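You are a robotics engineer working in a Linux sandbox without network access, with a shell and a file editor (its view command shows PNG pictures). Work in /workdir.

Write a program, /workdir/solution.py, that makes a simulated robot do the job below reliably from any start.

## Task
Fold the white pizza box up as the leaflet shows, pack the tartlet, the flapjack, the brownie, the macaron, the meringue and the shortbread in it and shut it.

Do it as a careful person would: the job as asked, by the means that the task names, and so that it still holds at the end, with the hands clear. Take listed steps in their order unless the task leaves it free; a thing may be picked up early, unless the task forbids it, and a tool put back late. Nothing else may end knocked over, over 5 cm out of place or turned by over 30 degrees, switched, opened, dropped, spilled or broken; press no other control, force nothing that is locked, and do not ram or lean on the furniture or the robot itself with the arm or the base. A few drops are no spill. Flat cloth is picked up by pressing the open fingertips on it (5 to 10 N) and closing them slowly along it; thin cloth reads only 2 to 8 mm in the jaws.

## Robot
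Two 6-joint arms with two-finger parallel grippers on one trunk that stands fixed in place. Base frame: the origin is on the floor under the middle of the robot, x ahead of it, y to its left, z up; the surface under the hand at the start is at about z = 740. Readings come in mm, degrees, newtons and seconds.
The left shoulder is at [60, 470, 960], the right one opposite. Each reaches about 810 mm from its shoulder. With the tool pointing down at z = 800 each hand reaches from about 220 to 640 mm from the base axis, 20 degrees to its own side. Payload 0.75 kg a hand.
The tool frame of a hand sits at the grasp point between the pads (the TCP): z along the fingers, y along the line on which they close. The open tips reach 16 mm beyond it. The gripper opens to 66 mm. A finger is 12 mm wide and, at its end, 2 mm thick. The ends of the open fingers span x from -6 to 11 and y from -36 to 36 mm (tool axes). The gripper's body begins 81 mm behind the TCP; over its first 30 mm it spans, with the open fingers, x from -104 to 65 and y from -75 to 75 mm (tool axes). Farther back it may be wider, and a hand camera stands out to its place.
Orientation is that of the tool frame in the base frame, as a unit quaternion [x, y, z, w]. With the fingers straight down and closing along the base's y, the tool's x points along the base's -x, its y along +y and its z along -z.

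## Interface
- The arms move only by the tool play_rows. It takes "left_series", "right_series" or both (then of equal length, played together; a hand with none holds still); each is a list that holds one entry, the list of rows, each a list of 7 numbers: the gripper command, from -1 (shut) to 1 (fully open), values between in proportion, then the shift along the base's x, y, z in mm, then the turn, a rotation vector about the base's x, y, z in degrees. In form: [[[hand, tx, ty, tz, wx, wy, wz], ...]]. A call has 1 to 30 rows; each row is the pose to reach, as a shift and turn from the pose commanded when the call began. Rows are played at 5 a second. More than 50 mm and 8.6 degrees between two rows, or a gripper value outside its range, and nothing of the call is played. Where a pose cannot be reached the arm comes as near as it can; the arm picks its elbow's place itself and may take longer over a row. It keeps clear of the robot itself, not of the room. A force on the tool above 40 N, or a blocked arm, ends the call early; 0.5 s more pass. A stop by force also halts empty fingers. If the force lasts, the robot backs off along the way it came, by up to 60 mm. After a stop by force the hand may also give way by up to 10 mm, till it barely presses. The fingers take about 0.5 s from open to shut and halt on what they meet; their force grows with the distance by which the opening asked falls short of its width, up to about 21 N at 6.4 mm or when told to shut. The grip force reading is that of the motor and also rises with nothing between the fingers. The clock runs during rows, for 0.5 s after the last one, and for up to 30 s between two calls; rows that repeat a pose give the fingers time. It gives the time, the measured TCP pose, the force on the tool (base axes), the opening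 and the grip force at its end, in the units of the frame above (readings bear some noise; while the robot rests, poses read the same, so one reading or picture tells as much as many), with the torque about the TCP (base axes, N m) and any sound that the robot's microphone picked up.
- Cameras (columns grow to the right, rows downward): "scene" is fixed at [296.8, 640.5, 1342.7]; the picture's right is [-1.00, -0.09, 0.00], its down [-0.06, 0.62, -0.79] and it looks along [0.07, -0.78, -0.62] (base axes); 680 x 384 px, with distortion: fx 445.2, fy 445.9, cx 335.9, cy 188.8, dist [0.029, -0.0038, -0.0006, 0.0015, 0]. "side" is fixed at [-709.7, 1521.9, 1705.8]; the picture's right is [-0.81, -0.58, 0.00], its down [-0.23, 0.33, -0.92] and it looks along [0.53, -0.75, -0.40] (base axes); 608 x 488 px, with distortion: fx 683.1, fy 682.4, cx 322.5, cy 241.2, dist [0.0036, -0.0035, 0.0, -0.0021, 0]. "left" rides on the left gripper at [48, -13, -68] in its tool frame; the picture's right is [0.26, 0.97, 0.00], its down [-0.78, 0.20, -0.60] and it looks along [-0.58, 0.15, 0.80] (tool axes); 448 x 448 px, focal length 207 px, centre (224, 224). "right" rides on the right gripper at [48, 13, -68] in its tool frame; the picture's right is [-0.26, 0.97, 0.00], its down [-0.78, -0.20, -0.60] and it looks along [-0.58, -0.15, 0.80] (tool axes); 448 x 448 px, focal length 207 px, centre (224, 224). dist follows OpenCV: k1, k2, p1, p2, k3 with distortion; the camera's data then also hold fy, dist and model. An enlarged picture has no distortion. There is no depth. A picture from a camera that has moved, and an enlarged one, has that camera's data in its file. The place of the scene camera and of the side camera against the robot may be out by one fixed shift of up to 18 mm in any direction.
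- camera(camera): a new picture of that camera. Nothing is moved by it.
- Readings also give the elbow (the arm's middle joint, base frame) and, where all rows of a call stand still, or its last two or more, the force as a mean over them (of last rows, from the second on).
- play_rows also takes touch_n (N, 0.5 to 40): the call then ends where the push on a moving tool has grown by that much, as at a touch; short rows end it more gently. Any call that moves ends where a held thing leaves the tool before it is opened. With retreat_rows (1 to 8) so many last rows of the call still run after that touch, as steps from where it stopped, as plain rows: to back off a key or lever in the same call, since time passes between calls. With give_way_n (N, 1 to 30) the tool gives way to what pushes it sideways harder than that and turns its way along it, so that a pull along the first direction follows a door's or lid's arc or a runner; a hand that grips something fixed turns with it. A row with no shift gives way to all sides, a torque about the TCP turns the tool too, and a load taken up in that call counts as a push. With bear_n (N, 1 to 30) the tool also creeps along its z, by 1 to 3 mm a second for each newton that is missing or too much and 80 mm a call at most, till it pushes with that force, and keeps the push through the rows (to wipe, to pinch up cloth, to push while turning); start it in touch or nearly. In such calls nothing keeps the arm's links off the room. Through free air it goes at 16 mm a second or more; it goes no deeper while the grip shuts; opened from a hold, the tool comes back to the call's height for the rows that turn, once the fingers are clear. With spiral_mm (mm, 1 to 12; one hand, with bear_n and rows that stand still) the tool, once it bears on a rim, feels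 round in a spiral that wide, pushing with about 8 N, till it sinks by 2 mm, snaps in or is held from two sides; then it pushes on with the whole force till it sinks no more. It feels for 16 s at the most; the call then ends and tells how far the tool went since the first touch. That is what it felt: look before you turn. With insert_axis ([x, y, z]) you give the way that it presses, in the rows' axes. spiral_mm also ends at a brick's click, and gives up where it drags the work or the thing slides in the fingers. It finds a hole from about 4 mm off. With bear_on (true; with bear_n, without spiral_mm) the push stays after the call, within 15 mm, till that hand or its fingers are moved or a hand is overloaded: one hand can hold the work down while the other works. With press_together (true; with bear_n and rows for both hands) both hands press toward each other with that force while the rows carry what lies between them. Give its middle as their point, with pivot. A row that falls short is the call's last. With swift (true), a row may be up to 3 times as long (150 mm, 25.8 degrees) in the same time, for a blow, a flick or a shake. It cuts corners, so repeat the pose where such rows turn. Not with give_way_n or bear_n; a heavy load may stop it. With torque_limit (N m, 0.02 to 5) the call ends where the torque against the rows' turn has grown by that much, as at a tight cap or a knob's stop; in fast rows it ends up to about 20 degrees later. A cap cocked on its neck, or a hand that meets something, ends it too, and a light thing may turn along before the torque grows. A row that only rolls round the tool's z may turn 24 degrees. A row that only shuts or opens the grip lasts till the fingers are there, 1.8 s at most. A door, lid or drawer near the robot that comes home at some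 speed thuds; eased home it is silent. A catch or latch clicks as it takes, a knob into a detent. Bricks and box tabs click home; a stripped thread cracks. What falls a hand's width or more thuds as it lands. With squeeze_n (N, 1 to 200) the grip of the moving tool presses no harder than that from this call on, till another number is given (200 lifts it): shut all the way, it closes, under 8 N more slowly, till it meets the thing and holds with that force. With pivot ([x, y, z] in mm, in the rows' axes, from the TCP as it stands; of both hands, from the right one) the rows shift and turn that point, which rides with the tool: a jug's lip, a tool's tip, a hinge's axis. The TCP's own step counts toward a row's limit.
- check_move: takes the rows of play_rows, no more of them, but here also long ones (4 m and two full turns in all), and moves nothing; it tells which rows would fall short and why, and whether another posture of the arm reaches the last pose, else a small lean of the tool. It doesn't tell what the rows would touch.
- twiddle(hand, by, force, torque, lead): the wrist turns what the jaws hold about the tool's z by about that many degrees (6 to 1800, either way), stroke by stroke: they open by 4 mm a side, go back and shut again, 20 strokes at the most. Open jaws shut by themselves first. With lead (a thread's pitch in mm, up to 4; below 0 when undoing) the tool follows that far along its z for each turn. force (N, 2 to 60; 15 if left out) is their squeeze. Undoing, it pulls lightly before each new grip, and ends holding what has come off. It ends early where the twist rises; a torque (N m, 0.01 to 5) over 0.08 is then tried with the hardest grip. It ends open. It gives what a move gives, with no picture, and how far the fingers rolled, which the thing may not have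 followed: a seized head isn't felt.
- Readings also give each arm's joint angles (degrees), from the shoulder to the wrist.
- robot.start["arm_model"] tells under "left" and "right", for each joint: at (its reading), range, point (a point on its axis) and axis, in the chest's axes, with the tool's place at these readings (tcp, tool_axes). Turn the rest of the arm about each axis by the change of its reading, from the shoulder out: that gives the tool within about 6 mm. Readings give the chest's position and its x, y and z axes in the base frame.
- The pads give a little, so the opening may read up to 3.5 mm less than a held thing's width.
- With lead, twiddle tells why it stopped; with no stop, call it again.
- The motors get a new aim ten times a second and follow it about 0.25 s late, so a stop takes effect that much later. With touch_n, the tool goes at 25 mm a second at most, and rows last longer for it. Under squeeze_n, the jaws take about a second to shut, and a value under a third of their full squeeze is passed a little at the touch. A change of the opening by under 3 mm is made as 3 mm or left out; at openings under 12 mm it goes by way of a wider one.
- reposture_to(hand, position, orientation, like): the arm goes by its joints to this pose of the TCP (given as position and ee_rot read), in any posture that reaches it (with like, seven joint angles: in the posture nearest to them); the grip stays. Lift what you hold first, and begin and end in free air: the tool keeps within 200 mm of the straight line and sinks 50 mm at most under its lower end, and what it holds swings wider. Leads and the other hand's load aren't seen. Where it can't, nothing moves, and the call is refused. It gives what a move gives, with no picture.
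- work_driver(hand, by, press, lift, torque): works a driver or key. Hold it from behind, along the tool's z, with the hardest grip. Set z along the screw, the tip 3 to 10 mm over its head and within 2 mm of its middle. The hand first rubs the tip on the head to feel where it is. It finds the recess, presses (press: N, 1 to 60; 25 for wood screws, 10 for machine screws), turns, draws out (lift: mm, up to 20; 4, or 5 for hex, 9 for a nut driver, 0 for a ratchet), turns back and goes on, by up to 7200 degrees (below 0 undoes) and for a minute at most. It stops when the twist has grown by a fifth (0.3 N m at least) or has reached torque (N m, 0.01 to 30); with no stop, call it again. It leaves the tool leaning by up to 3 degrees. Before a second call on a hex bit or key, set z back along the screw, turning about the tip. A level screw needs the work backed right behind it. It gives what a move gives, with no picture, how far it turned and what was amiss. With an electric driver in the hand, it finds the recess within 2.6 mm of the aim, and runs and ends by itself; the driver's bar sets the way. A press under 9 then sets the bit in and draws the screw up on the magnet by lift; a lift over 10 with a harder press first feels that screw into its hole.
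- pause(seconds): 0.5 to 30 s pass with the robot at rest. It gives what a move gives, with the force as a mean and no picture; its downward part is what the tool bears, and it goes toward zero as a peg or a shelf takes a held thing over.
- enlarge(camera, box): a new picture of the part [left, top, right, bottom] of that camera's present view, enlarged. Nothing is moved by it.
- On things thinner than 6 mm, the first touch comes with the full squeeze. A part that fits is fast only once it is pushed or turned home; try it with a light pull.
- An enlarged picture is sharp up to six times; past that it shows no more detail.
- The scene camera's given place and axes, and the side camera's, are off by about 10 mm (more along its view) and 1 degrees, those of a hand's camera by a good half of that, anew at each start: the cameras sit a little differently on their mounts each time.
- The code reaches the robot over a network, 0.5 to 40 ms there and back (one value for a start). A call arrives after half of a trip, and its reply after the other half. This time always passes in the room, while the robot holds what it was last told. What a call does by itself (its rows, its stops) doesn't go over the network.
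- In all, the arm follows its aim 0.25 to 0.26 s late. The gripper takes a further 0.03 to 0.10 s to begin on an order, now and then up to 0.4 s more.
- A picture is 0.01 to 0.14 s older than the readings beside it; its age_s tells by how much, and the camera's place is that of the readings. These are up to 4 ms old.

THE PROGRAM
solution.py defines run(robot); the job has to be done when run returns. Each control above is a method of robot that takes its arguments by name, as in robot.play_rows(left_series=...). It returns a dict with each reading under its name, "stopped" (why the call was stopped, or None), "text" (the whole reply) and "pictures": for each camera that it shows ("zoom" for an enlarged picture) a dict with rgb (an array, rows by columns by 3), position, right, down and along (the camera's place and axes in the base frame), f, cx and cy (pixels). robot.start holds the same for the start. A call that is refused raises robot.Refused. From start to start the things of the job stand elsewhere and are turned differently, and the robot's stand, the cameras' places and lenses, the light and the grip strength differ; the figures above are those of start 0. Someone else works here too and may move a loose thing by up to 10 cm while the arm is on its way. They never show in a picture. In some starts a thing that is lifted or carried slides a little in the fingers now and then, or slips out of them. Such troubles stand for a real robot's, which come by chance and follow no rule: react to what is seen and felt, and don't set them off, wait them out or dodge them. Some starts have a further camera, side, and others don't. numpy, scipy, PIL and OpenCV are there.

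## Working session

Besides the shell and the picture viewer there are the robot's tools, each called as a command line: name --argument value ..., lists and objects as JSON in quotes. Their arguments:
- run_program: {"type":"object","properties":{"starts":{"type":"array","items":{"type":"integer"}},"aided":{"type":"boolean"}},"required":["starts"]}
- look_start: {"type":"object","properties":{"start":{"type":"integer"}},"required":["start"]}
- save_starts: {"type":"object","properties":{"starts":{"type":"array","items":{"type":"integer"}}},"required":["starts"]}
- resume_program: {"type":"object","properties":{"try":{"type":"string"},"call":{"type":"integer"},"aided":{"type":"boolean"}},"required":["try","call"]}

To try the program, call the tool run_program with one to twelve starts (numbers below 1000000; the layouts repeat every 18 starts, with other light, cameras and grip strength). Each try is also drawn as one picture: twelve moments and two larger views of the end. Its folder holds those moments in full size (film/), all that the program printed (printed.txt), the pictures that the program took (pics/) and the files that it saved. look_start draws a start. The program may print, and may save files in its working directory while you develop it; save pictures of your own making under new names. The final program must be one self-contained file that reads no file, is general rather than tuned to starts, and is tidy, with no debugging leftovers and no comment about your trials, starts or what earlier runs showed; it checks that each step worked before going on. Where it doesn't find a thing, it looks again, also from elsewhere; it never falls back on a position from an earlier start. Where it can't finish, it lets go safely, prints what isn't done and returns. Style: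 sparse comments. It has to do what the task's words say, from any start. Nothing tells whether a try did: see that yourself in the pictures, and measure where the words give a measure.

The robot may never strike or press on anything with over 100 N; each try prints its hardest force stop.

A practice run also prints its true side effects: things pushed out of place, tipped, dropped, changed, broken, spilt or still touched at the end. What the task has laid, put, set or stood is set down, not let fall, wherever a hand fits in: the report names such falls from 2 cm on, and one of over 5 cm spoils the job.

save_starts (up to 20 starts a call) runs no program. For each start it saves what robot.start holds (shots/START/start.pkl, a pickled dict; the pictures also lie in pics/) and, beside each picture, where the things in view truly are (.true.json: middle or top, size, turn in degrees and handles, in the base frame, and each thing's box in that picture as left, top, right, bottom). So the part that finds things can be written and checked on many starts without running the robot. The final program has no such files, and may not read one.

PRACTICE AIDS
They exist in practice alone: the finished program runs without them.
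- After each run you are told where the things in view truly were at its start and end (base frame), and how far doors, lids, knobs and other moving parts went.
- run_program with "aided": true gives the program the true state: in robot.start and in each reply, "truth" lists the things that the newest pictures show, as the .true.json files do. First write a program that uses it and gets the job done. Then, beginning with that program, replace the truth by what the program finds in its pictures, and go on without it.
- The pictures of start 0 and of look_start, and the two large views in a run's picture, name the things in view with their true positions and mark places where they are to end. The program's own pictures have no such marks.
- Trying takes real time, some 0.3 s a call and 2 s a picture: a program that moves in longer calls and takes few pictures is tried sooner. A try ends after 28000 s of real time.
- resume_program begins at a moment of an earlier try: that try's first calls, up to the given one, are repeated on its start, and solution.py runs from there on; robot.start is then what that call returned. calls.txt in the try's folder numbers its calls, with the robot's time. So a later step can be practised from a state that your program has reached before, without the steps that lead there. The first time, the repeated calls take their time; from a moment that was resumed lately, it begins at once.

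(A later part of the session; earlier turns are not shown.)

```bash
cd /workdir; ls; wc -l p/*; cat p/a_geo.py p/b_box.py
```

```text
Z.pkl
an1.py
an10.py
an2.py
an3.py
an4.py
an5.py
an6.py
an7.py
an8.py
an9.py
cal84.pkl
dbg.py
dbg_cal.py
dry.py
fit5.pkl
lay.py
lib.py
lp.py
mk.py
mk0.sh
mont.py
off.py
p
pics
rect.py
rl.py
runs
shots
solution.py
src
start0
t1.py
t10.py
t11.py
t2.py
t3.py
t4.py
t5.py
t6.py
t7.py
t8.py
t9.py
tools_truth.py
truepose.npy
v
  100 p/a_geo.py
  126 p/b_box.py
  226 p/c_arm.py
  249 p/d_see.py
   55 p/e_cal.py
   67 p/e_food.py
  101 p/f_room.py
  243 p/g_bench.py
  233 p/h_fold.py
   32 p/y_run.py
 1432 total
"""Fold a pizza box, pack six pastries in it and shut it. Lengths in mm, angles in degrees, forces in N."""
import cv2
import numpy as np
from scipy.optimize import least_squares
from scipy.spatial.transform import Rotation

X, Y, Z = np.eye(3)
TABLE = 740.0


class Failed(Exception):
    pass


class Blocked(Exception):
    pass


# ---------------------------------------------------------------- geometry

def rot(v):
    return cv2.Rodrigues(np.radians(np.asarray(v, float)))[0]


def rotvec(R):
    return np.degrees(cv2.Rodrigues(np.ascontiguousarray(R))[0][:, 0])


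def frame(R=None, p=(0, 0, 0)):
    T = np.eye(4)
    T[:3, 3] = p
    if R is not None:
        T[:3, :3] = R
    return T


def shift(x=0, y=0, z=0):
    return frame(None, (x, y, z))


def about(point, turn):
    R = rot(turn)
    return frame(R, point - R @ point)


def inv(T):
    return frame(T[:3, :3].T, -T[:3, 3] @ T[:3, :3])


def apply(T, points):
    return np.asarray(points, float) @ T[:3, :3].T + T[:3, 3]


def nudge(T, d):
    return frame(rot(d[3:]) @ T[:3, :3], T[:3, 3] + d[:3])


def delta(A, B):
    return np.r_[B[:3, 3] - A[:3, 3], rotvec(B[:3, :3] @ A[:3, :3].T)]


def gap(A, B):
    return np.linalg.norm(delta(A, B).reshape(2, 3), axis=1)


def blend(A, B, t):
    return nudge(A, t * delta(A, B))


def on_table(pose):
    return frame(rot(Z * pose[2]), (pose[0], pose[1], TABLE))


def cos(a):
    return np.cos(np.radians(a))


def sin(a):
    return np.sin(np.radians(a))


def ray(a):
    return np.array([cos(a), sin(a)])


def heading(v):
    return np.degrees(np.arctan2(v[1], v[0]))


def wrap(a):
    return (a + 180) % 360 - 180


def down(yaw=0):
    return rot(Z * yaw) @ np.diag([-1.0, 1, -1])


def tip_pose(point, R, y=0):
    """The hand's pose that puts a fingertip, y to the side of its middle, at the point."""
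    return frame(R, np.asarray(point, float) - y * R[:, 1])


# ---------------------------------------------------------------- the box
# Box frame: origin under the middle of the base, +x to the "near" side, +y to the lid.

CARD = 2.8


def mirrored(half):
    return half + [(-x, y) for x, y in half[::-1]]


def box_panels():
    """name: (parent, point on the crease, direction away from it, outline of the flat panel)"""
    panels = {
        'base': (None, None, None, mirrored([(101.5, -106.6), (101.5, 106.4)])),
        'front': ('base', (0, -106.6), -90, mirrored([(102.6, -154.6), (102.6, -106.6)])),
        'rim': ('front', (0, -154.6), -90, mirrored([(99, -161.4), (99, -154.6)])),
        'inner': ('rim', (0, -161.4), -90, mirrored([(40, -205.4), (41, -208.4), (70.5, -208.4), (71.5, -205.4),
                                                    (95.5, -205.4), (99, -161.4)])),
        'back': ('base', (0, 106.4), 90, mirrored([(101.6, 106.4), (101.6, 154.6)])),
        'lid': ('back', (0, 154.6), 90, mirrored([(98.3, 154.6), (98.3, 357.4)])),
        'flap': ('lid', (0, 357.4), 90, mirrored([(92.2, 357.4), (80.8, 397)])),
    }
    halves = {
        'wall': ('base', (101.5, 0), 0, [(101.5, -103.2), (149.6, -103.2), (149.6, 103.2), (101.5, 103.2)]),
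        'front ear': ('wall', (125, -103.2), -90, [(104.6, -161.7), (137.5, -161.7), (147.3, -142),
                                                  (147.3, -103.2), (104.6, -103.2)]),
        'back ear': ('wall', (125, 103.2), 90, [(104.8, 103.2), (147.8, 103.2), (147.8, 138.5),
                                                (137.8, 157.8), (105, 157.8)]),
        'wing': ('lid', (98.3, 270), 0, [(98.3, 160.4), (106.1, 162.4), (115, 169.2), (127.1, 185.5),
                                         (137.4, 204), (137.4, 335), (98.3, 350)]),
    }
    for side, s in (('near ', 1), ('far ', -1)):
        for name, (parent, (x, y), way, outline) in halves.items():
            panels[side + name] = (side + parent if parent == 'wall' else parent, (s * x, y),
                                   way or 90 - 90 * s, [(s * u, v) for u, v in outline[::s]])
    return panels


PANELS = box_panels()
NAMES = list(PANELS)
SLOTS = [[(x, -101.4), (x, -97.1), (x + 36.2, -97.1), (x + 36.2, -101.4)] for x in (37.8, -74)]
PLAN_SCALE, PLAN_ORIGIN = 4, np.array([155, 215])


def plan_cell(points):
    return (np.asarray(points) + PLAN_ORIGIN) * PLAN_SCALE


def box_plan():
    plan = np.full((620 * PLAN_SCALE, 310 * PLAN_SCALE), -1, np.int8)
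    shapes = [(k, PANELS[name][3]) for k, name in enumerate(NAMES)] + [(-1, slot) for slot in SLOTS]
    for k, outline in shapes:
        cv2.fillPoly(plan, [np.int32(plan_cell(outline) * 8 - 4)], k, shift=3)
    return plan


PLAN = box_plan()


def panel_at(points):
    cell = np.clip(plan_cell(points), 0, np.array(PLAN.shape[::-1]) - 1).astype(int)
    return PLAN[cell[..., 1], cell[..., 0]]


def box_edges(step=5):
    """Points along the edges of both faces of all panels: panel, point, direction, is it a crease."""
    rows = []
    for k, outline in [(k, PANELS[name][3]) for k, name in enumerate(NAMES)] + [(0, slot) for slot in SLOTS]:
        outline = np.array(outline, float)
        for a, b in zip(outline, np.roll(outline, -1, 0)):
            length = np.linalg.norm(b - a)
            n, d = int(length / step), (b - a) / length
            for t in (np.arange(n) + .5) / max(n, 1):
                p = a + t * (b - a)
                crease = panel_at(p + .8 * np.array([d[1], -d[0]])) >= 0
                rows += [(k, *p, z, *d, 0, crease) for z in (0, CARD)]
    rows = np.array(rows)
    return rows[:, 0].astype(int), rows[:, 1:4], rows[:, 4:7], rows[:, 7] > 0


EDGE_PANEL, EDGE_POINT, EDGE_WAY, EDGE_CREASE = box_edges()


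def panel_frames(angles, base=np.eye(4)):
    frames = {'base': base}
    for name, (parent, point, way, _) in list(PANELS.items())[1:]:
        a = angles.get(name, 0)
        frames[name] = frames[parent]
        if a:
            frames[name] = frames[name] @ about(np.array([*point, CARD / 2]), a * np.array([sin(way), -cos(way), 0]))
    return frames


def hangs_on(name, others):
    return name is not None and (name in others or hangs_on(PANELS[name][0], others))


def panel_bounds(outline):
    """The planes (normal, distance) round a panel: its two faces, then the sides of its convex hull."""
    hull = cv2.convexHull(np.float32(outline))[:, 0]
    ways = np.roll(hull, -1, 0) - hull
    normals = np.c_[ways[:, 1], -ways[:, 0]] / np.linalg.norm(ways, axis=1)[:, None]
    sides = [(*n, 0, n @ p) for n, p in zip(normals, hull)]
    return [(0, 0, -1, 0), (0, 0, 1, CARD)] + (2 * sides)[:8]


BOUNDS = np.array([panel_bounds(PANELS[name][3]) for name in NAMES], np.float32)


def cast(frames, origin, rays):
    """What each ray meets first: its depth, and whether that is a white face."""
    start = np.einsum('ki,kij->kj', origin - frames[:, :3, 3], frames[:, :3, :3])
    room = BOUNDS[..., 3] - np.einsum('kpi,ki->kp', BOUNDS[..., :3], start)
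    rate = np.float32(BOUNDS[..., :3] @ frames[:, :3, :3].transpose(0, 2, 1)) @ np.float32(rays.T) + np.float32(1e-12)
    t = np.float32(room[..., None]) / rate
    entries = np.where(rate < 0, t, -np.inf)
    entry = entries.max(1)
    depth = np.where((entry > 0) & (entry < np.where(rate > 0, t, np.inf).min(1)), entry, np.inf)
    first, n = depth.argmin(0), np.arange(len(rays))
    depth = depth[first, n]
    point = start[first] + np.minimum(depth, 1e4)[:, None] * np.einsum('ni,nij->nj', rays, frames[first, :3, :3])
    card = panel_at(point[:, :2]) >= 0
    face = entries[first, :, n].argmax(1) < 2
    return np.where(face & ~card, np.inf, depth), face & card & np.isfinite(depth)
```

```bash
cd /workdir; cat p/c_arm.py p/d_see.py
```

```text
# ---------------------------------------------------------------- the arms

JOINTS = [0, 1, 3, 4, 5, 6]
STIFFNESS = np.array([1.5, 4.8, 4.0, 1.0, 1.9, .3])    # N m per degree
SAG = np.array([0, -.14, -.16, -.7, -.4, 0])           # degrees per N m of own weight
FRICTION = np.array([.26, .17, .2, .22, .18, .33])     # degrees
LOAD_FRICTION = np.array([0, .078, .11, 0, 0, 0])      # degrees per N m
TIPS = shift(3, 0, 16)    # a hand's pose is that of the point between its fingertips
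WRIST, NEAREST, REACH = 216, 150, 592


class Chain:
    def __init__(self, start, name):
        model = start['arm_model'][name]
        chest = frame(Rotation.from_matrix(np.array(start['chest axes']).T).as_matrix(), start['chest position'])
        self.at, self.range = np.array(model['at'])[JOINTS], np.array(model['range'])[JOINTS]
        self.points = apply(chest, model['point'])[JOINTS]
        axes = np.array(model['axis'])[JOINTS] @ chest[:3, :3].T
        self.axes = axes / np.linalg.norm(axes, axis=1)[:, None]
        self.tool = chest @ frame(Rotation.from_matrix(np.array(model['tool_axes']).T).as_matrix(), model['tcp'])
        self.shoulder = self.points[1]

    def links(self, q):
        T, points, axes = np.eye(4), [], []
        for point, axis, turn in zip(self.points, self.axes, q - self.at):
            points.append(T[:3, :3] @ point + T[:3, 3])
            axes.append(T[:3, :3] @ axis)
            T = T @ about(point, axis * turn)
        return T @ self.tool, np.array(points), np.array(axes)

    def pose(self, q):
        return self.links(q)[0]

    def jacobian(self, q):
        T, points, axes = self.links(q)
        return T, np.vstack([np.radians(np.cross(axes, T[:3, 3] - points)).T, axes.T])

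    def weight(self, q):
        T, p, axes = self.links(q)
        mass = np.array([.79, .32, .41, .12, .62])
        centre = np.array([.3 * p[1] + .7 * p[2], .65 * p[2] + .35 * p[4], .17 * p[2] + .83 * p[4],
                           *apply(T, [(0, 0, -160), (-25, 0, -100)])])
        arm = np.einsum('jk,k,jki->ji', np.triu(np.ones((6, 5)), -1), mass, centre[None] - p[:, None])
        return 9.81e-3 * (arm[:, 0] * axes[:, 1] - arm[:, 1] * axes[:, 0])

    def solve(self, T, q):
        q, weights = np.array(q, float), np.array([1, 1, 1, 3, 3, 3])
        for _ in range(40):
            now, J = self.jacobian(q)
            e, J = delta(now, T), J * weights[:, None]
            if abs(e).max() < .02:
                break
            d = np.linalg.solve(J.T @ J + .02 * np.eye(6), J.T @ (e * weights))
            q = np.clip(q + d * min(1, 20 / (abs(d).max() + 1e-9)), *self.range.T)
        return q


class Link:
    """Passes calls to the robot and keeps its last readings."""

    def __init__(self, robot):
        self.robot, self.last = robot, robot.start

    def __call__(self, control, **arguments):
        reply = getattr(self.robot, control)(**arguments)
        if 'right_position' in reply:
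            self.last = reply
        return reply


class Arm:
    """Moves the true tool: undoes the joints' offsets, and leads the soft joints by their sag, friction and load."""

    def __init__(self, link, name):
        self.link, self.name = link, name
        self.chain = Chain(link.last, name)
        self.shoulder = self.chain.shoulder
        self.nominal_mount = inv(self.read() @ TIPS) @ camera_pose(link.last['pictures'][name])
        self.calibrate(np.zeros(18))
        self.opening, self.trim, self.slip = self.width, np.zeros((2, 6)), np.zeros(6)
        self.command, self.loaded, self.goal, self.planned = None, False, self.pose, self.joints

    def calibrate(self, errors):
        self.errors, self.offsets = errors, errors[:6]
        self.base = shift(*errors[6:9]) @ about(self.shoulder, errors[9:12])
        self.mount = nudge(self.nominal_mount, errors[12:])

    def read(self):
        last = self.link.last
        return frame(Rotation.from_quat(last[self.name + '_ee_rot']).as_matrix(), last[self.name + '_position'])

    @property
    def joints(self):
        q = np.array(self.link.last[self.name + '_joint angles'])[JOINTS]
        T, J = self.chain.jacobian(q)
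        return q + np.linalg.solve(J.T @ J + np.eye(6), J.T @ delta(T, self.read()))

    @property
    def pose(self):
        return self.pose_at(self.joints)

    @property
    def width(self):
        return self.link.last[self.name + '_width']

    @property
    def force(self):
        return np.array(self.link.last[self.name + '_ft_force'])

    def pose_at(self, q):
        return self.base @ self.chain.pose(q + self.offsets) @ TIPS

    def joints_for(self, T, near):
        return self.chain.solve(inv(self.base) @ T @ inv(TIPS), near + self.offsets) - self.offsets

    def roll(self, T):
        wrist = apply(T, (0, 0, -WRIST))
        return wrap(heading(wrist - self.shoulder) - heading((T[1, 1] - T[0, 0], -T[1, 0] - T[0, 1])))

    def posture(self, T):
        sign = self.chain.axes[0, 2]
        bearing = heading(apply(T, (0, 0, -WRIST)) - self.shoulder)
        return self.joints_for(T, np.array([sign * bearing, 20, 80, 0, 80, np.clip(sign * self.roll(T), -170, 170)]))

    def slack(self, T):
        """How far the wrist is from the limits of its reach and of its bend, for one pose or many."""
        tool = T[..., :3, 2]
        wrist = T[..., :3, 3] - WRIST * tool - self.shoulder
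        far, out = np.linalg.norm(wrist, axis=-1), np.linalg.norm(wrist[..., :2], axis=-1)
        forearm = np.arctan2(wrist[..., 2], out) - np.arccos(np.minimum(far / 606, 1))
        bend = np.degrees(np.arccos(np.clip((wrist * tool)[..., :2].sum(-1) / out * np.cos(forearm)
                                            + tool[..., 2] * np.sin(forearm), -1, 1)))
        return np.min([REACH - far, out - NEAREST, 4 * (bend - 12), 4 * (122 - bend)], 0)

    def resync(self):
        """Gives the robot a known commanded pose again; only in free air."""
        target = shift(z=6) @ self.read()
        like = np.insert(self.posture(self.pose), 2, 0)
        like[6] += 360 * np.round((self.joints[5] - like[6]) / 360)
        self.link('reposture_to', hand=self.name, position=target[:3, 3].tolist(),
                  orientation=Rotation.from_matrix(target[:3, :3]).as_quat().tolist(),
                  like=like.tolist())
        self.command, self.synced, self.loaded, self.goal = target, True, False, self.pose

    def lead(self, q, torque=0):
        weight = self.chain.weight(q)
        return SAG * weight + (FRICTION + LOAD_FRICTION * abs(weight - torque)) * self.slip + torque / STIFFNESS

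    def play(self, poses, openings=None, push=(0, 0, 0), finger=0, **options):
        """Follows the poses, pushing with the given force at the given fingertip (-1, 0 or 1)."""
        if self.command is None:
            self.resync()
        push = np.broadcast_to(np.asarray(push, float), (len(poses), 3))
        openings = np.broadcast_to(np.clip(self.opening if openings is None else openings, 0, 66), len(poses))
        loaded, before = bool(push.any()), self.joints
        q = self.planned if loaded and self.loaded else before
        rows, last, travel = [], self.command, np.zeros(6)
        limit = np.array([48, 8.3]) * (3 if options.get('swift') else 1)
        for T, force, opening in zip(poses, push, openings):
            d = self.joints_for(T, q) - q
            q, travel = q + d, np.where(travel * d < 0, 0, travel) + d
            self.slip = np.sign(d) + (self.slip - np.sign(d)) * np.exp(-abs(d) / (.25 if loaded else .06))
            J = self.chain.jacobian(q)[1]
            moment = np.cross(T[:3, :3] @ apply(TIPS, Y * finger * opening / 2), force)
            torque = (np.degrees(J[:3].T @ force) + J[3:].T @ moment) / 1000
            aim = q + self.lead(q, torque) + self.trim[0] * (1 - self.slip) / 2 + self.trim[1] * (1 + self.slip) / 2
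            target = self.chain.pose(aim)
            n = int(max(1, *np.ceil(gap(last, target) / limit)))
            rows += [(blend(last, target, k / n), self.opening + (opening - self.opening) * k / n)
                     for k in range(1, n + 1)]
            last, self.opening = target, float(opening)
        self.planned, self.goal, self.loaded = q, poses[-1], loaded
        self.send(rows, options)
        if not loaded:
            q = self.joints
            if abs(q - self.planned).max() > 15:
                self.lose('astray')
            self.trim *= np.exp(-abs(q - before) / 30)
            miss = np.clip(aim - q - self.lead(q), -1, 1)
            for k, way in enumerate((-1, 1)):
                self.trim[k] += np.where((self.slip * way > .7) & (travel * way > .08), .7 * (miss - self.trim[k]), 0)
        return self.link.last

    def send(self, rows, options):
        for k in range(0, len(rows), 30):
            series = [[w / 33 - 1, *delta(self.command, T).tolist()] for T, w in rows[k:k + 30]]
            reply = self.link('play_rows', **{self.name + '_series': [series]}, **options)
            self.command = rows[k:k + 30][-1][0]
            if reply['stopped'] or 'measured one' in reply['text']:
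                self.lose(reply['stopped'] or 'out of reach')

    def lose(self, why):
        self.command, self.planned, self.goal = self.read(), self.joints, self.pose
        self.synced = self.loaded = False
        raise Blocked(f'{self.name} arm: {why}')

    def go(self, T, opening=None, step=30, turn=7, hold=0, **options):
        n = int(max(1, *np.ceil(gap(self.goal, T) / (step, turn))))
        return self.play([blend(self.goal, T, min(k / n, 1)) for k in range(1, n + 1 + hold)], opening, **options)

    def rise(self, height, **options):
        return self.go(shift(z=height) @ self.goal, **options)

    def fly(self, T, opening=None, speed=2):
        """A move in free air: straight for the tool, and by the joints for its turn."""
        if self.command is None or not self.synced:
            self.resync()
        start, q = self.pose, self.joints
        turn = self.posture(T) - q
        n = int(max(abs(turn).max() / 7.5, gap(start, T)[0] / 35) / speed) + 1
        poses = [frame(self.pose_at(q + t * turn)[:3, :3], start[:3, 3] + t * (T[:3, 3] - start[:3, 3]))
                 for t in np.arange(1, n + 1) / n]
        self.play(poses, opening, **({'swift': True} if speed > 1 else {}))

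    def settle(self, tries=2, tolerance=1):
        for _ in range(tries):
            miss = gap(self.pose, self.goal)
            if miss[0] < tolerance and miss[1] < .4 * tolerance:
                break
            self.play([self.goal])

    def look(self):
        self.link('pause', seconds=.7)
        return View(self, self.link('camera', camera=self.name)['pictures'][self.name])


# ---------------------------------------------------------------- pictures

FINGER = np.array([(5.1, 0, 0), (-5.1, 0, 0), (5.1, 2.2, 0), (-5.1, 2.2, 0), (15.5, 6, -54), (17, 20, -54),
                   (26, 8, -66), (26, 45, -66), (-29, 8, -70), (-29, 22, -70), (-22, 8, -88), (15, 8, -88),
                   (-22, 45, -88), (15, 45, -88)])
BEAM, BEAM_HEIGHTS = 172, (800, 835)    # the front of the beam that carries the arms
BINS = 16


def camera_pose(picture):
    axes = np.array([picture['right'], picture['down'], picture['along']]).T
    return frame(Rotation.from_matrix(axes).as_matrix(), picture['position'])


def sample(image, uv):
    flat = np.float32(uv).reshape(-1, uv.shape[-2], 2)
    return cv2.remap(image, flat, None, cv2.INTER_LINEAR, borderMode=cv2.BORDER_REPLICATE).reshape(uv.shape[:-1])


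class View:
    """A hand camera's picture with the arm's joints at that moment."""

    def __init__(self, arm, picture):
        self.arm, self.joints, self.width = arm, arm.joints, arm.width
        self.rgb, self.f = picture['rgb'], picture['f']
        self.centre = np.array([picture['cx'], picture['cy']]) - .5
        self.log = cv2.GaussianBlur(np.log(np.float32(self.rgb) @ np.float32([.1, .35, .55]) + 10), (0, 0), .8)
        self.hide_robot()
        self.cast = np.median(chroma(self.rgb[:len(self.rgb) // 2:4, ::4]).reshape(-1, 2), 0)

    @property
    def pose(self):
        return self.arm.pose_at(self.joints) @ self.arm.mount

    def hide_robot(self, margin=5):
        camera, (rows, columns) = self.pose, self.log.shape
        rays = self.rays(np.indices((columns, rows)).T.reshape(-1, 2), camera)
        slope = (rays[:, 0] / np.maximum(-rays[:, 2], 1e-3)).reshape(rows, columns)
        beam = camera[0, 3] + np.minimum(*(slope * max(camera[2, 3] - z, 0) for z in BEAM_HEIGHTS)) < BEAM + margin
        mask = np.ones((rows, columns), np.uint8)
        mask[3:-3, 3:-3] = beam[3:-3, 3:-3]
        fingers = np.zeros_like(mask)
        for side in (1, -1):
            for part in (FINGER[:6], FINGER[[0, 1, 2, 3, 4, 5, 8, 9]], FINGER[4:]):
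                uv = self.project((part + (0, self.width / 2, 0)) * (1, side, 1), self.arm.mount)
                cv2.fillConvexPoly(fingers, cv2.convexHull(np.int32(np.clip(uv, -3000, 3000))), 1)
        self.hidden = np.float32(mask | cv2.dilate(fingers, np.ones((2 * margin + 1,) * 2, np.uint8)))

    def project(self, points, camera):
        local = (points - camera[:3, 3]) @ camera[:3, :3]
        return self.f * local[..., :2] / np.maximum(local[..., 2:], 1e-3) + self.centre

    def rays(self, uv, camera):
        return np.c_[(uv - self.centre) / self.f, np.ones(len(uv))] @ camera[:3, :3].T

    def normals(self, points, ways, camera):
        uv = self.project(points, camera)
        along = self.project(points + ways, camera) - uv
        length = np.linalg.norm(along, axis=1) + 1e-9
        return uv, np.c_[along[:, 1], -along[:, 0]] / length[:, None], length

    def from_above(self, corner, size, scale, height, camera=None):
        """The picture laid on a level plane (rows along x), and where it is seen."""
        grid = np.stack(np.meshgrid(*[c + (np.arange(n) + .5) * scale for c, n in zip(corner, size)],
                                    [height], indexing='ij'), -1)[:, :, 0]
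        uv = np.float32(np.clip(self.project(grid, self.pose if camera is None else camera), -9, 999))
        return cv2.remap(self.rgb, uv, None, cv2.INTER_LINEAR), sample(self.hidden, uv) < .1

    def find_edges(self, uv, normals, reach, image=None):
        """How far along each normal the nearest strong step from light to dark lies, and how strong it is."""
        k = np.arange(-reach - 1, reach + 1.1, .5)
        path = uv[:, None] + k[:, None] * normals[:, None]
        profile = sample(self.log if image is None else image, path)
        fall, k = profile[:, :-2] - profile[:, 2:], k[1:-1]
        if image is None:
            fall *= sample(self.hidden, path[:, 1:-1]) < .5
        best = (np.minimum(fall, .25) * np.exp(-.5 * (k / reach) ** 2) + .05 * fall).argmax(1)
        n = np.arange(len(uv))
        for _ in range(4):
            i = np.clip(best, 1, len(k) - 2)
            a, b, c = fall[n, i - 1], fall[n, i], fall[n, i + 1]
            best = i + (c > b) - (a > b)
        return k[i] + .25 * np.clip((a - c) / np.minimum(a - 2 * b + c, -1e-6), -1, 1), b

    def edge_maps(self, spread):
        gx, gy = (cv2.Sobel(self.log, cv2.CV_32F, *d) / 8 for d in ((1, 0), (0, 1)))
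        kernel, maps = cv2.getStructuringElement(cv2.MORPH_ELLIPSE, (2 * spread + 1,) * 2), []
        for a in np.arange(BINS) * 360 / BINS:
            fall = np.float32(-gx * cos(a) - gy * sin(a) - abs(gy * cos(a) - gx * sin(a)))
            fall = np.clip(fall * 5.5 - .1, 0, 1) * (1 - self.hidden)
            maps.append((cv2.GaussianBlur(cv2.dilate(fall, kernel), (0, 0), .5 * spread) - .3) * (1 - self.hidden))
        return np.array(maps)


def edge_support(maps, uv, normals):
    cell = np.clip(uv + .5, 0, np.array(maps.shape[:0:-1]) - 1).astype(int)
    return maps[np.round(heading(normals.T) * BINS / 360).astype(int) % BINS, cell[..., 1], cell[..., 0]]


def stacked(angles, pose):
    return np.array(list(panel_frames(angles, on_table(pose)).values()))


def edge_points(frames, index):
    own = frames[EDGE_PANEL[index]]
    return np.einsum('nij,nj->ni', own[:, :3, :3], EDGE_POINT[index]) + own[:, :3, 3]


def visible_edges(view, camera, frames, panels):
    """The edge points that part white card from something dark: index, pixel, normal to the dark side, weight."""
    index = np.flatnonzero(np.isin(EDGE_PANEL, [NAMES.index(name) for name in panels]))
    points = edge_points(frames, index)
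    ways = np.einsum('nij,nj->ni', frames[EDGE_PANEL[index], :3, :3], EDGE_WAY[index])
    uv, normals, length = view.normals(points, ways, camera)
    depth = (points - camera[:3, 3]) @ camera[:3, 2]
    keep = (depth > 20) & (length > .25) & (sample(view.hidden, np.clip(uv, -9, 999)[None])[0] < .1)
    index, uv, normals, depth, length = (a[keep] for a in (index, uv, normals, depth, length))
    hits, faces = cast(frames, camera[:3, 3], view.rays(np.r_[uv - .5 * normals, uv + .5 * normals], camera))
    hits, faces = hits.reshape(2, -1), faces.reshape(2, -1)
    keep = (faces[0] != faces[1]) & (abs(hits - depth).min(0) < 2 + .015 * depth) & (hits.min(0) > .95 * depth - 3)
    keep &= ~EDGE_CREASE[index] | np.isinf(hits.max(0))
    return index[keep], uv[keep], (normals * np.where(faces[0], 1, -1)[:, None])[keep], np.minimum(length, 1.5)[keep]


def robust_step(residuals, x, spread, scale, origin=0):
    """Some reweighted Gauss-Newton steps with a prior; gives x, the residuals and the information matrix."""
    prior = np.diag(1 / spread ** 2)
    e = residuals(x)
    J = np.stack([(residuals(x + h) - e) / .01 for h in np.eye(len(x)) * .01], 1)
    for k in range(3):
        s = max(scale / (2 + k), .7)
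        w = 1 / (1 + (e / s) ** 2) ** 2 / s ** 2 / 3
        information = J.T @ (J * w[:, None]) + prior
        d = np.linalg.solve(information, J.T @ (w * e) + prior @ (x - origin))
        x, e = x - d, e - J @ d
    return x, e, information


class Sighting:
    """The box's edges fitted to one view. doubts: the creases to be measured, with how far each may be off."""

    def __init__(self, view, pose, angles, doubts, pose_doubt, camera_doubt=(1, .3), reaches=(6, 4, 3, 2), search=True):
        self.view, self.pose, self.angles = view, np.array(pose, float), dict(angles)
        self.camera = view.pose
        if search:
            loose, maps = [name for name, d in doubts.items() if d > 4], view.edge_maps(2)
            if pose_doubt[0] > 12:
                self.search_pose(view.edge_maps(4), loose, pose_doubt)
            self.search_pose(maps, loose, np.minimum(pose_doubt, (8, 3)))
            for _ in range(2):
                for name in NAMES:
                    if doubts.get(name, 0) > 2:
                        self.search_angle(maps, name, angles[name], doubts)
                self.refine(doubts, pose_doubt, camera_doubt, reaches)
                if self.agreement() > .92:
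                    break
        else:
            self.refine(doubts, pose_doubt, camera_doubt, reaches)

    def search_pose(self, maps, loose, doubt):
        panels = [name for name in NAMES if not hangs_on(name, loose)]
        frames = stacked(self.angles, self.pose)
        index, _, normals, weight = visible_edges(self.view, self.camera, frames, panels)
        if len(index) < 10:
            return
        thin = slice(None, None, len(index) // 200 + 1)
        points, normals, weight = edge_points(frames, index[thin]), normals[thin], weight[thin]
        pivot = np.r_[points[:, :2].mean(0), 0]
        steps = np.arange(-2.5 * doubt[0], 2.5 * doubt[0] + .1, max(1.5, doubt[0] / 6))
        moves = np.stack(np.meshgrid(steps, steps, [0]), -1).reshape(-1, 3)
        best = -np.inf
        for turn in np.arange(-2.5 * doubt[1], 2.5 * doubt[1] + .1, max(1, doubt[1] / 3)):
            T = about(pivot, Z * turn)
            uv = self.view.project(apply(T, points) + moves[:, None], self.camera)
            score = edge_support(maps, uv, normals) @ weight - (moves ** 2).sum(1) / doubt[0] ** 2 - (turn / doubt[1]) ** 2
            if score.max() > best:
                best = score.max()
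                found = np.r_[(apply(T, (*self.pose[:2], 0)) + moves[score.argmax()])[:2], self.pose[2] + turn]
        self.pose = found

    def search_angle(self, maps, name, guess, doubts):
        later = [n for n, d in doubts.items() if d > 4 and n != name and hangs_on(n, [name])]
        panels = [n for n in NAMES if hangs_on(n, [name]) and not hangs_on(n, later)]
        doubt = doubts[name]
        span = np.clip(guess + np.array([-2.5, 2.5]) * doubt, -50 if 'ear' in name else -2, 150)
        tries = np.arange(span[0], span[1] + 1, 1.2 if name in ('back', 'lid') else 2.5)
        scores = []
        for angle in tries:
            frames = stacked({**self.angles, name: angle}, self.pose)
            _, uv, normals, weight = visible_edges(self.view, self.camera, frames, panels)
            scores.append(edge_support(maps, uv, normals) @ weight - ((angle - guess) / doubt) ** 2)
        self.angles[name] = tries[np.argmax(scores)]

    def refine(self, doubts, pose_doubt, camera_doubt, reaches):
        view, free = self.view, list(doubts)
        spread = np.r_[np.repeat(camera_doubt, 3), pose_doubt[0], pose_doubt[0], pose_doubt[1], [doubts[n] for n in free]]
        x = origin = np.r_[np.zeros(6), self.pose, [self.angles.get(n, 0) for n in free]]

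        def state(x):
            return nudge(view.pose, x[:6]), stacked({**self.angles, **dict(zip(free, x[9:]))}, x[6:9])

        def residuals(x):
            camera, frames = state(x)
            return (view.project(edge_points(frames, index[good]), camera) * normals[good]).sum(1) - target[good]

        self.fits, self.seen, self.doubt = np.zeros(len(NAMES)), np.zeros(len(NAMES)), dict(doubts)
        self.covariance = np.diag(spread ** 2)
        for reach in reaches:
            index, uv, normals, _ = visible_edges(view, *state(x), NAMES)
            if len(index) < 10:
                return
            along, strength = view.find_edges(uv, normals, reach)
            good, target = strength > .06, (uv * normals).sum(1) + along
            x, e, information = robust_step(residuals, x, spread, reach, origin)
        self.camera, self.pose, self.covariance = state(x)[0], x[6:9], np.linalg.inv(information)
        self.angles.update(zip(free, x[9:]))
        self.doubt = dict(zip(free, np.sqrt(np.diag(self.covariance)[9:])))
        self.seen = np.bincount(EDGE_PANEL[index], minlength=len(NAMES))
        self.fits = np.bincount(EDGE_PANEL[index[good][abs(e) < 1.3]], minlength=len(NAMES))

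    def agreement(self, *panels):
        k = [NAMES.index(name) for name in panels or NAMES]
        return self.fits[k].sum() / (self.seen[k].sum() + 4)


def find_blank(view):
    """Likely poses of the flat blank anywhere on the table: white inside its outline and dark around it."""
    corner, scale = np.array([-200, -1100]), 5
    rgb, seen = view.from_above(corner, (230, 340), scale, TABLE)
    light = np.log(np.float32(rgb).min(2) + 10)
    if seen[70:140].sum() < 500:
        return []
    dark, white = np.percentile(light[70:140][seen[70:140]], (20, 90))
    light = np.float32(np.clip(4 * (light - dark) / (white - dark) - 2, -1, 1) * seen)
    grid = np.stack(np.meshgrid(*[np.arange(-70, 71) * scale] * 2, [0], indexing='ij'), -1)[:, :, 0]
    found = []
    for yaw in range(120, 241, 4):
        inside = np.uint8(panel_at((grid @ rot(Z * yaw))[..., :2] + (0, 95)) >= 0)
        template = np.float32(2.5 * inside - 1.5 * cv2.dilate(inside, np.ones((11, 11), np.uint8)))
        score = cv2.matchTemplate(light, template, cv2.TM_CCORR)
        for cell in np.argwhere(score == cv2.dilate(score, np.ones((15, 15), np.uint8))):
            found.append((score[tuple(cell)], *(corner + (cell + 70.5) * scale - 95 * ray(yaw + 90)), yaw))
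    poses = []
    for pose in np.array(sorted(found, reverse=True))[:60, 1:]:
        if all(np.linalg.norm(pose[:2] - other[:2]) > 70 for other in poses):
            poses.append(pose)
    return poses[:3]
```

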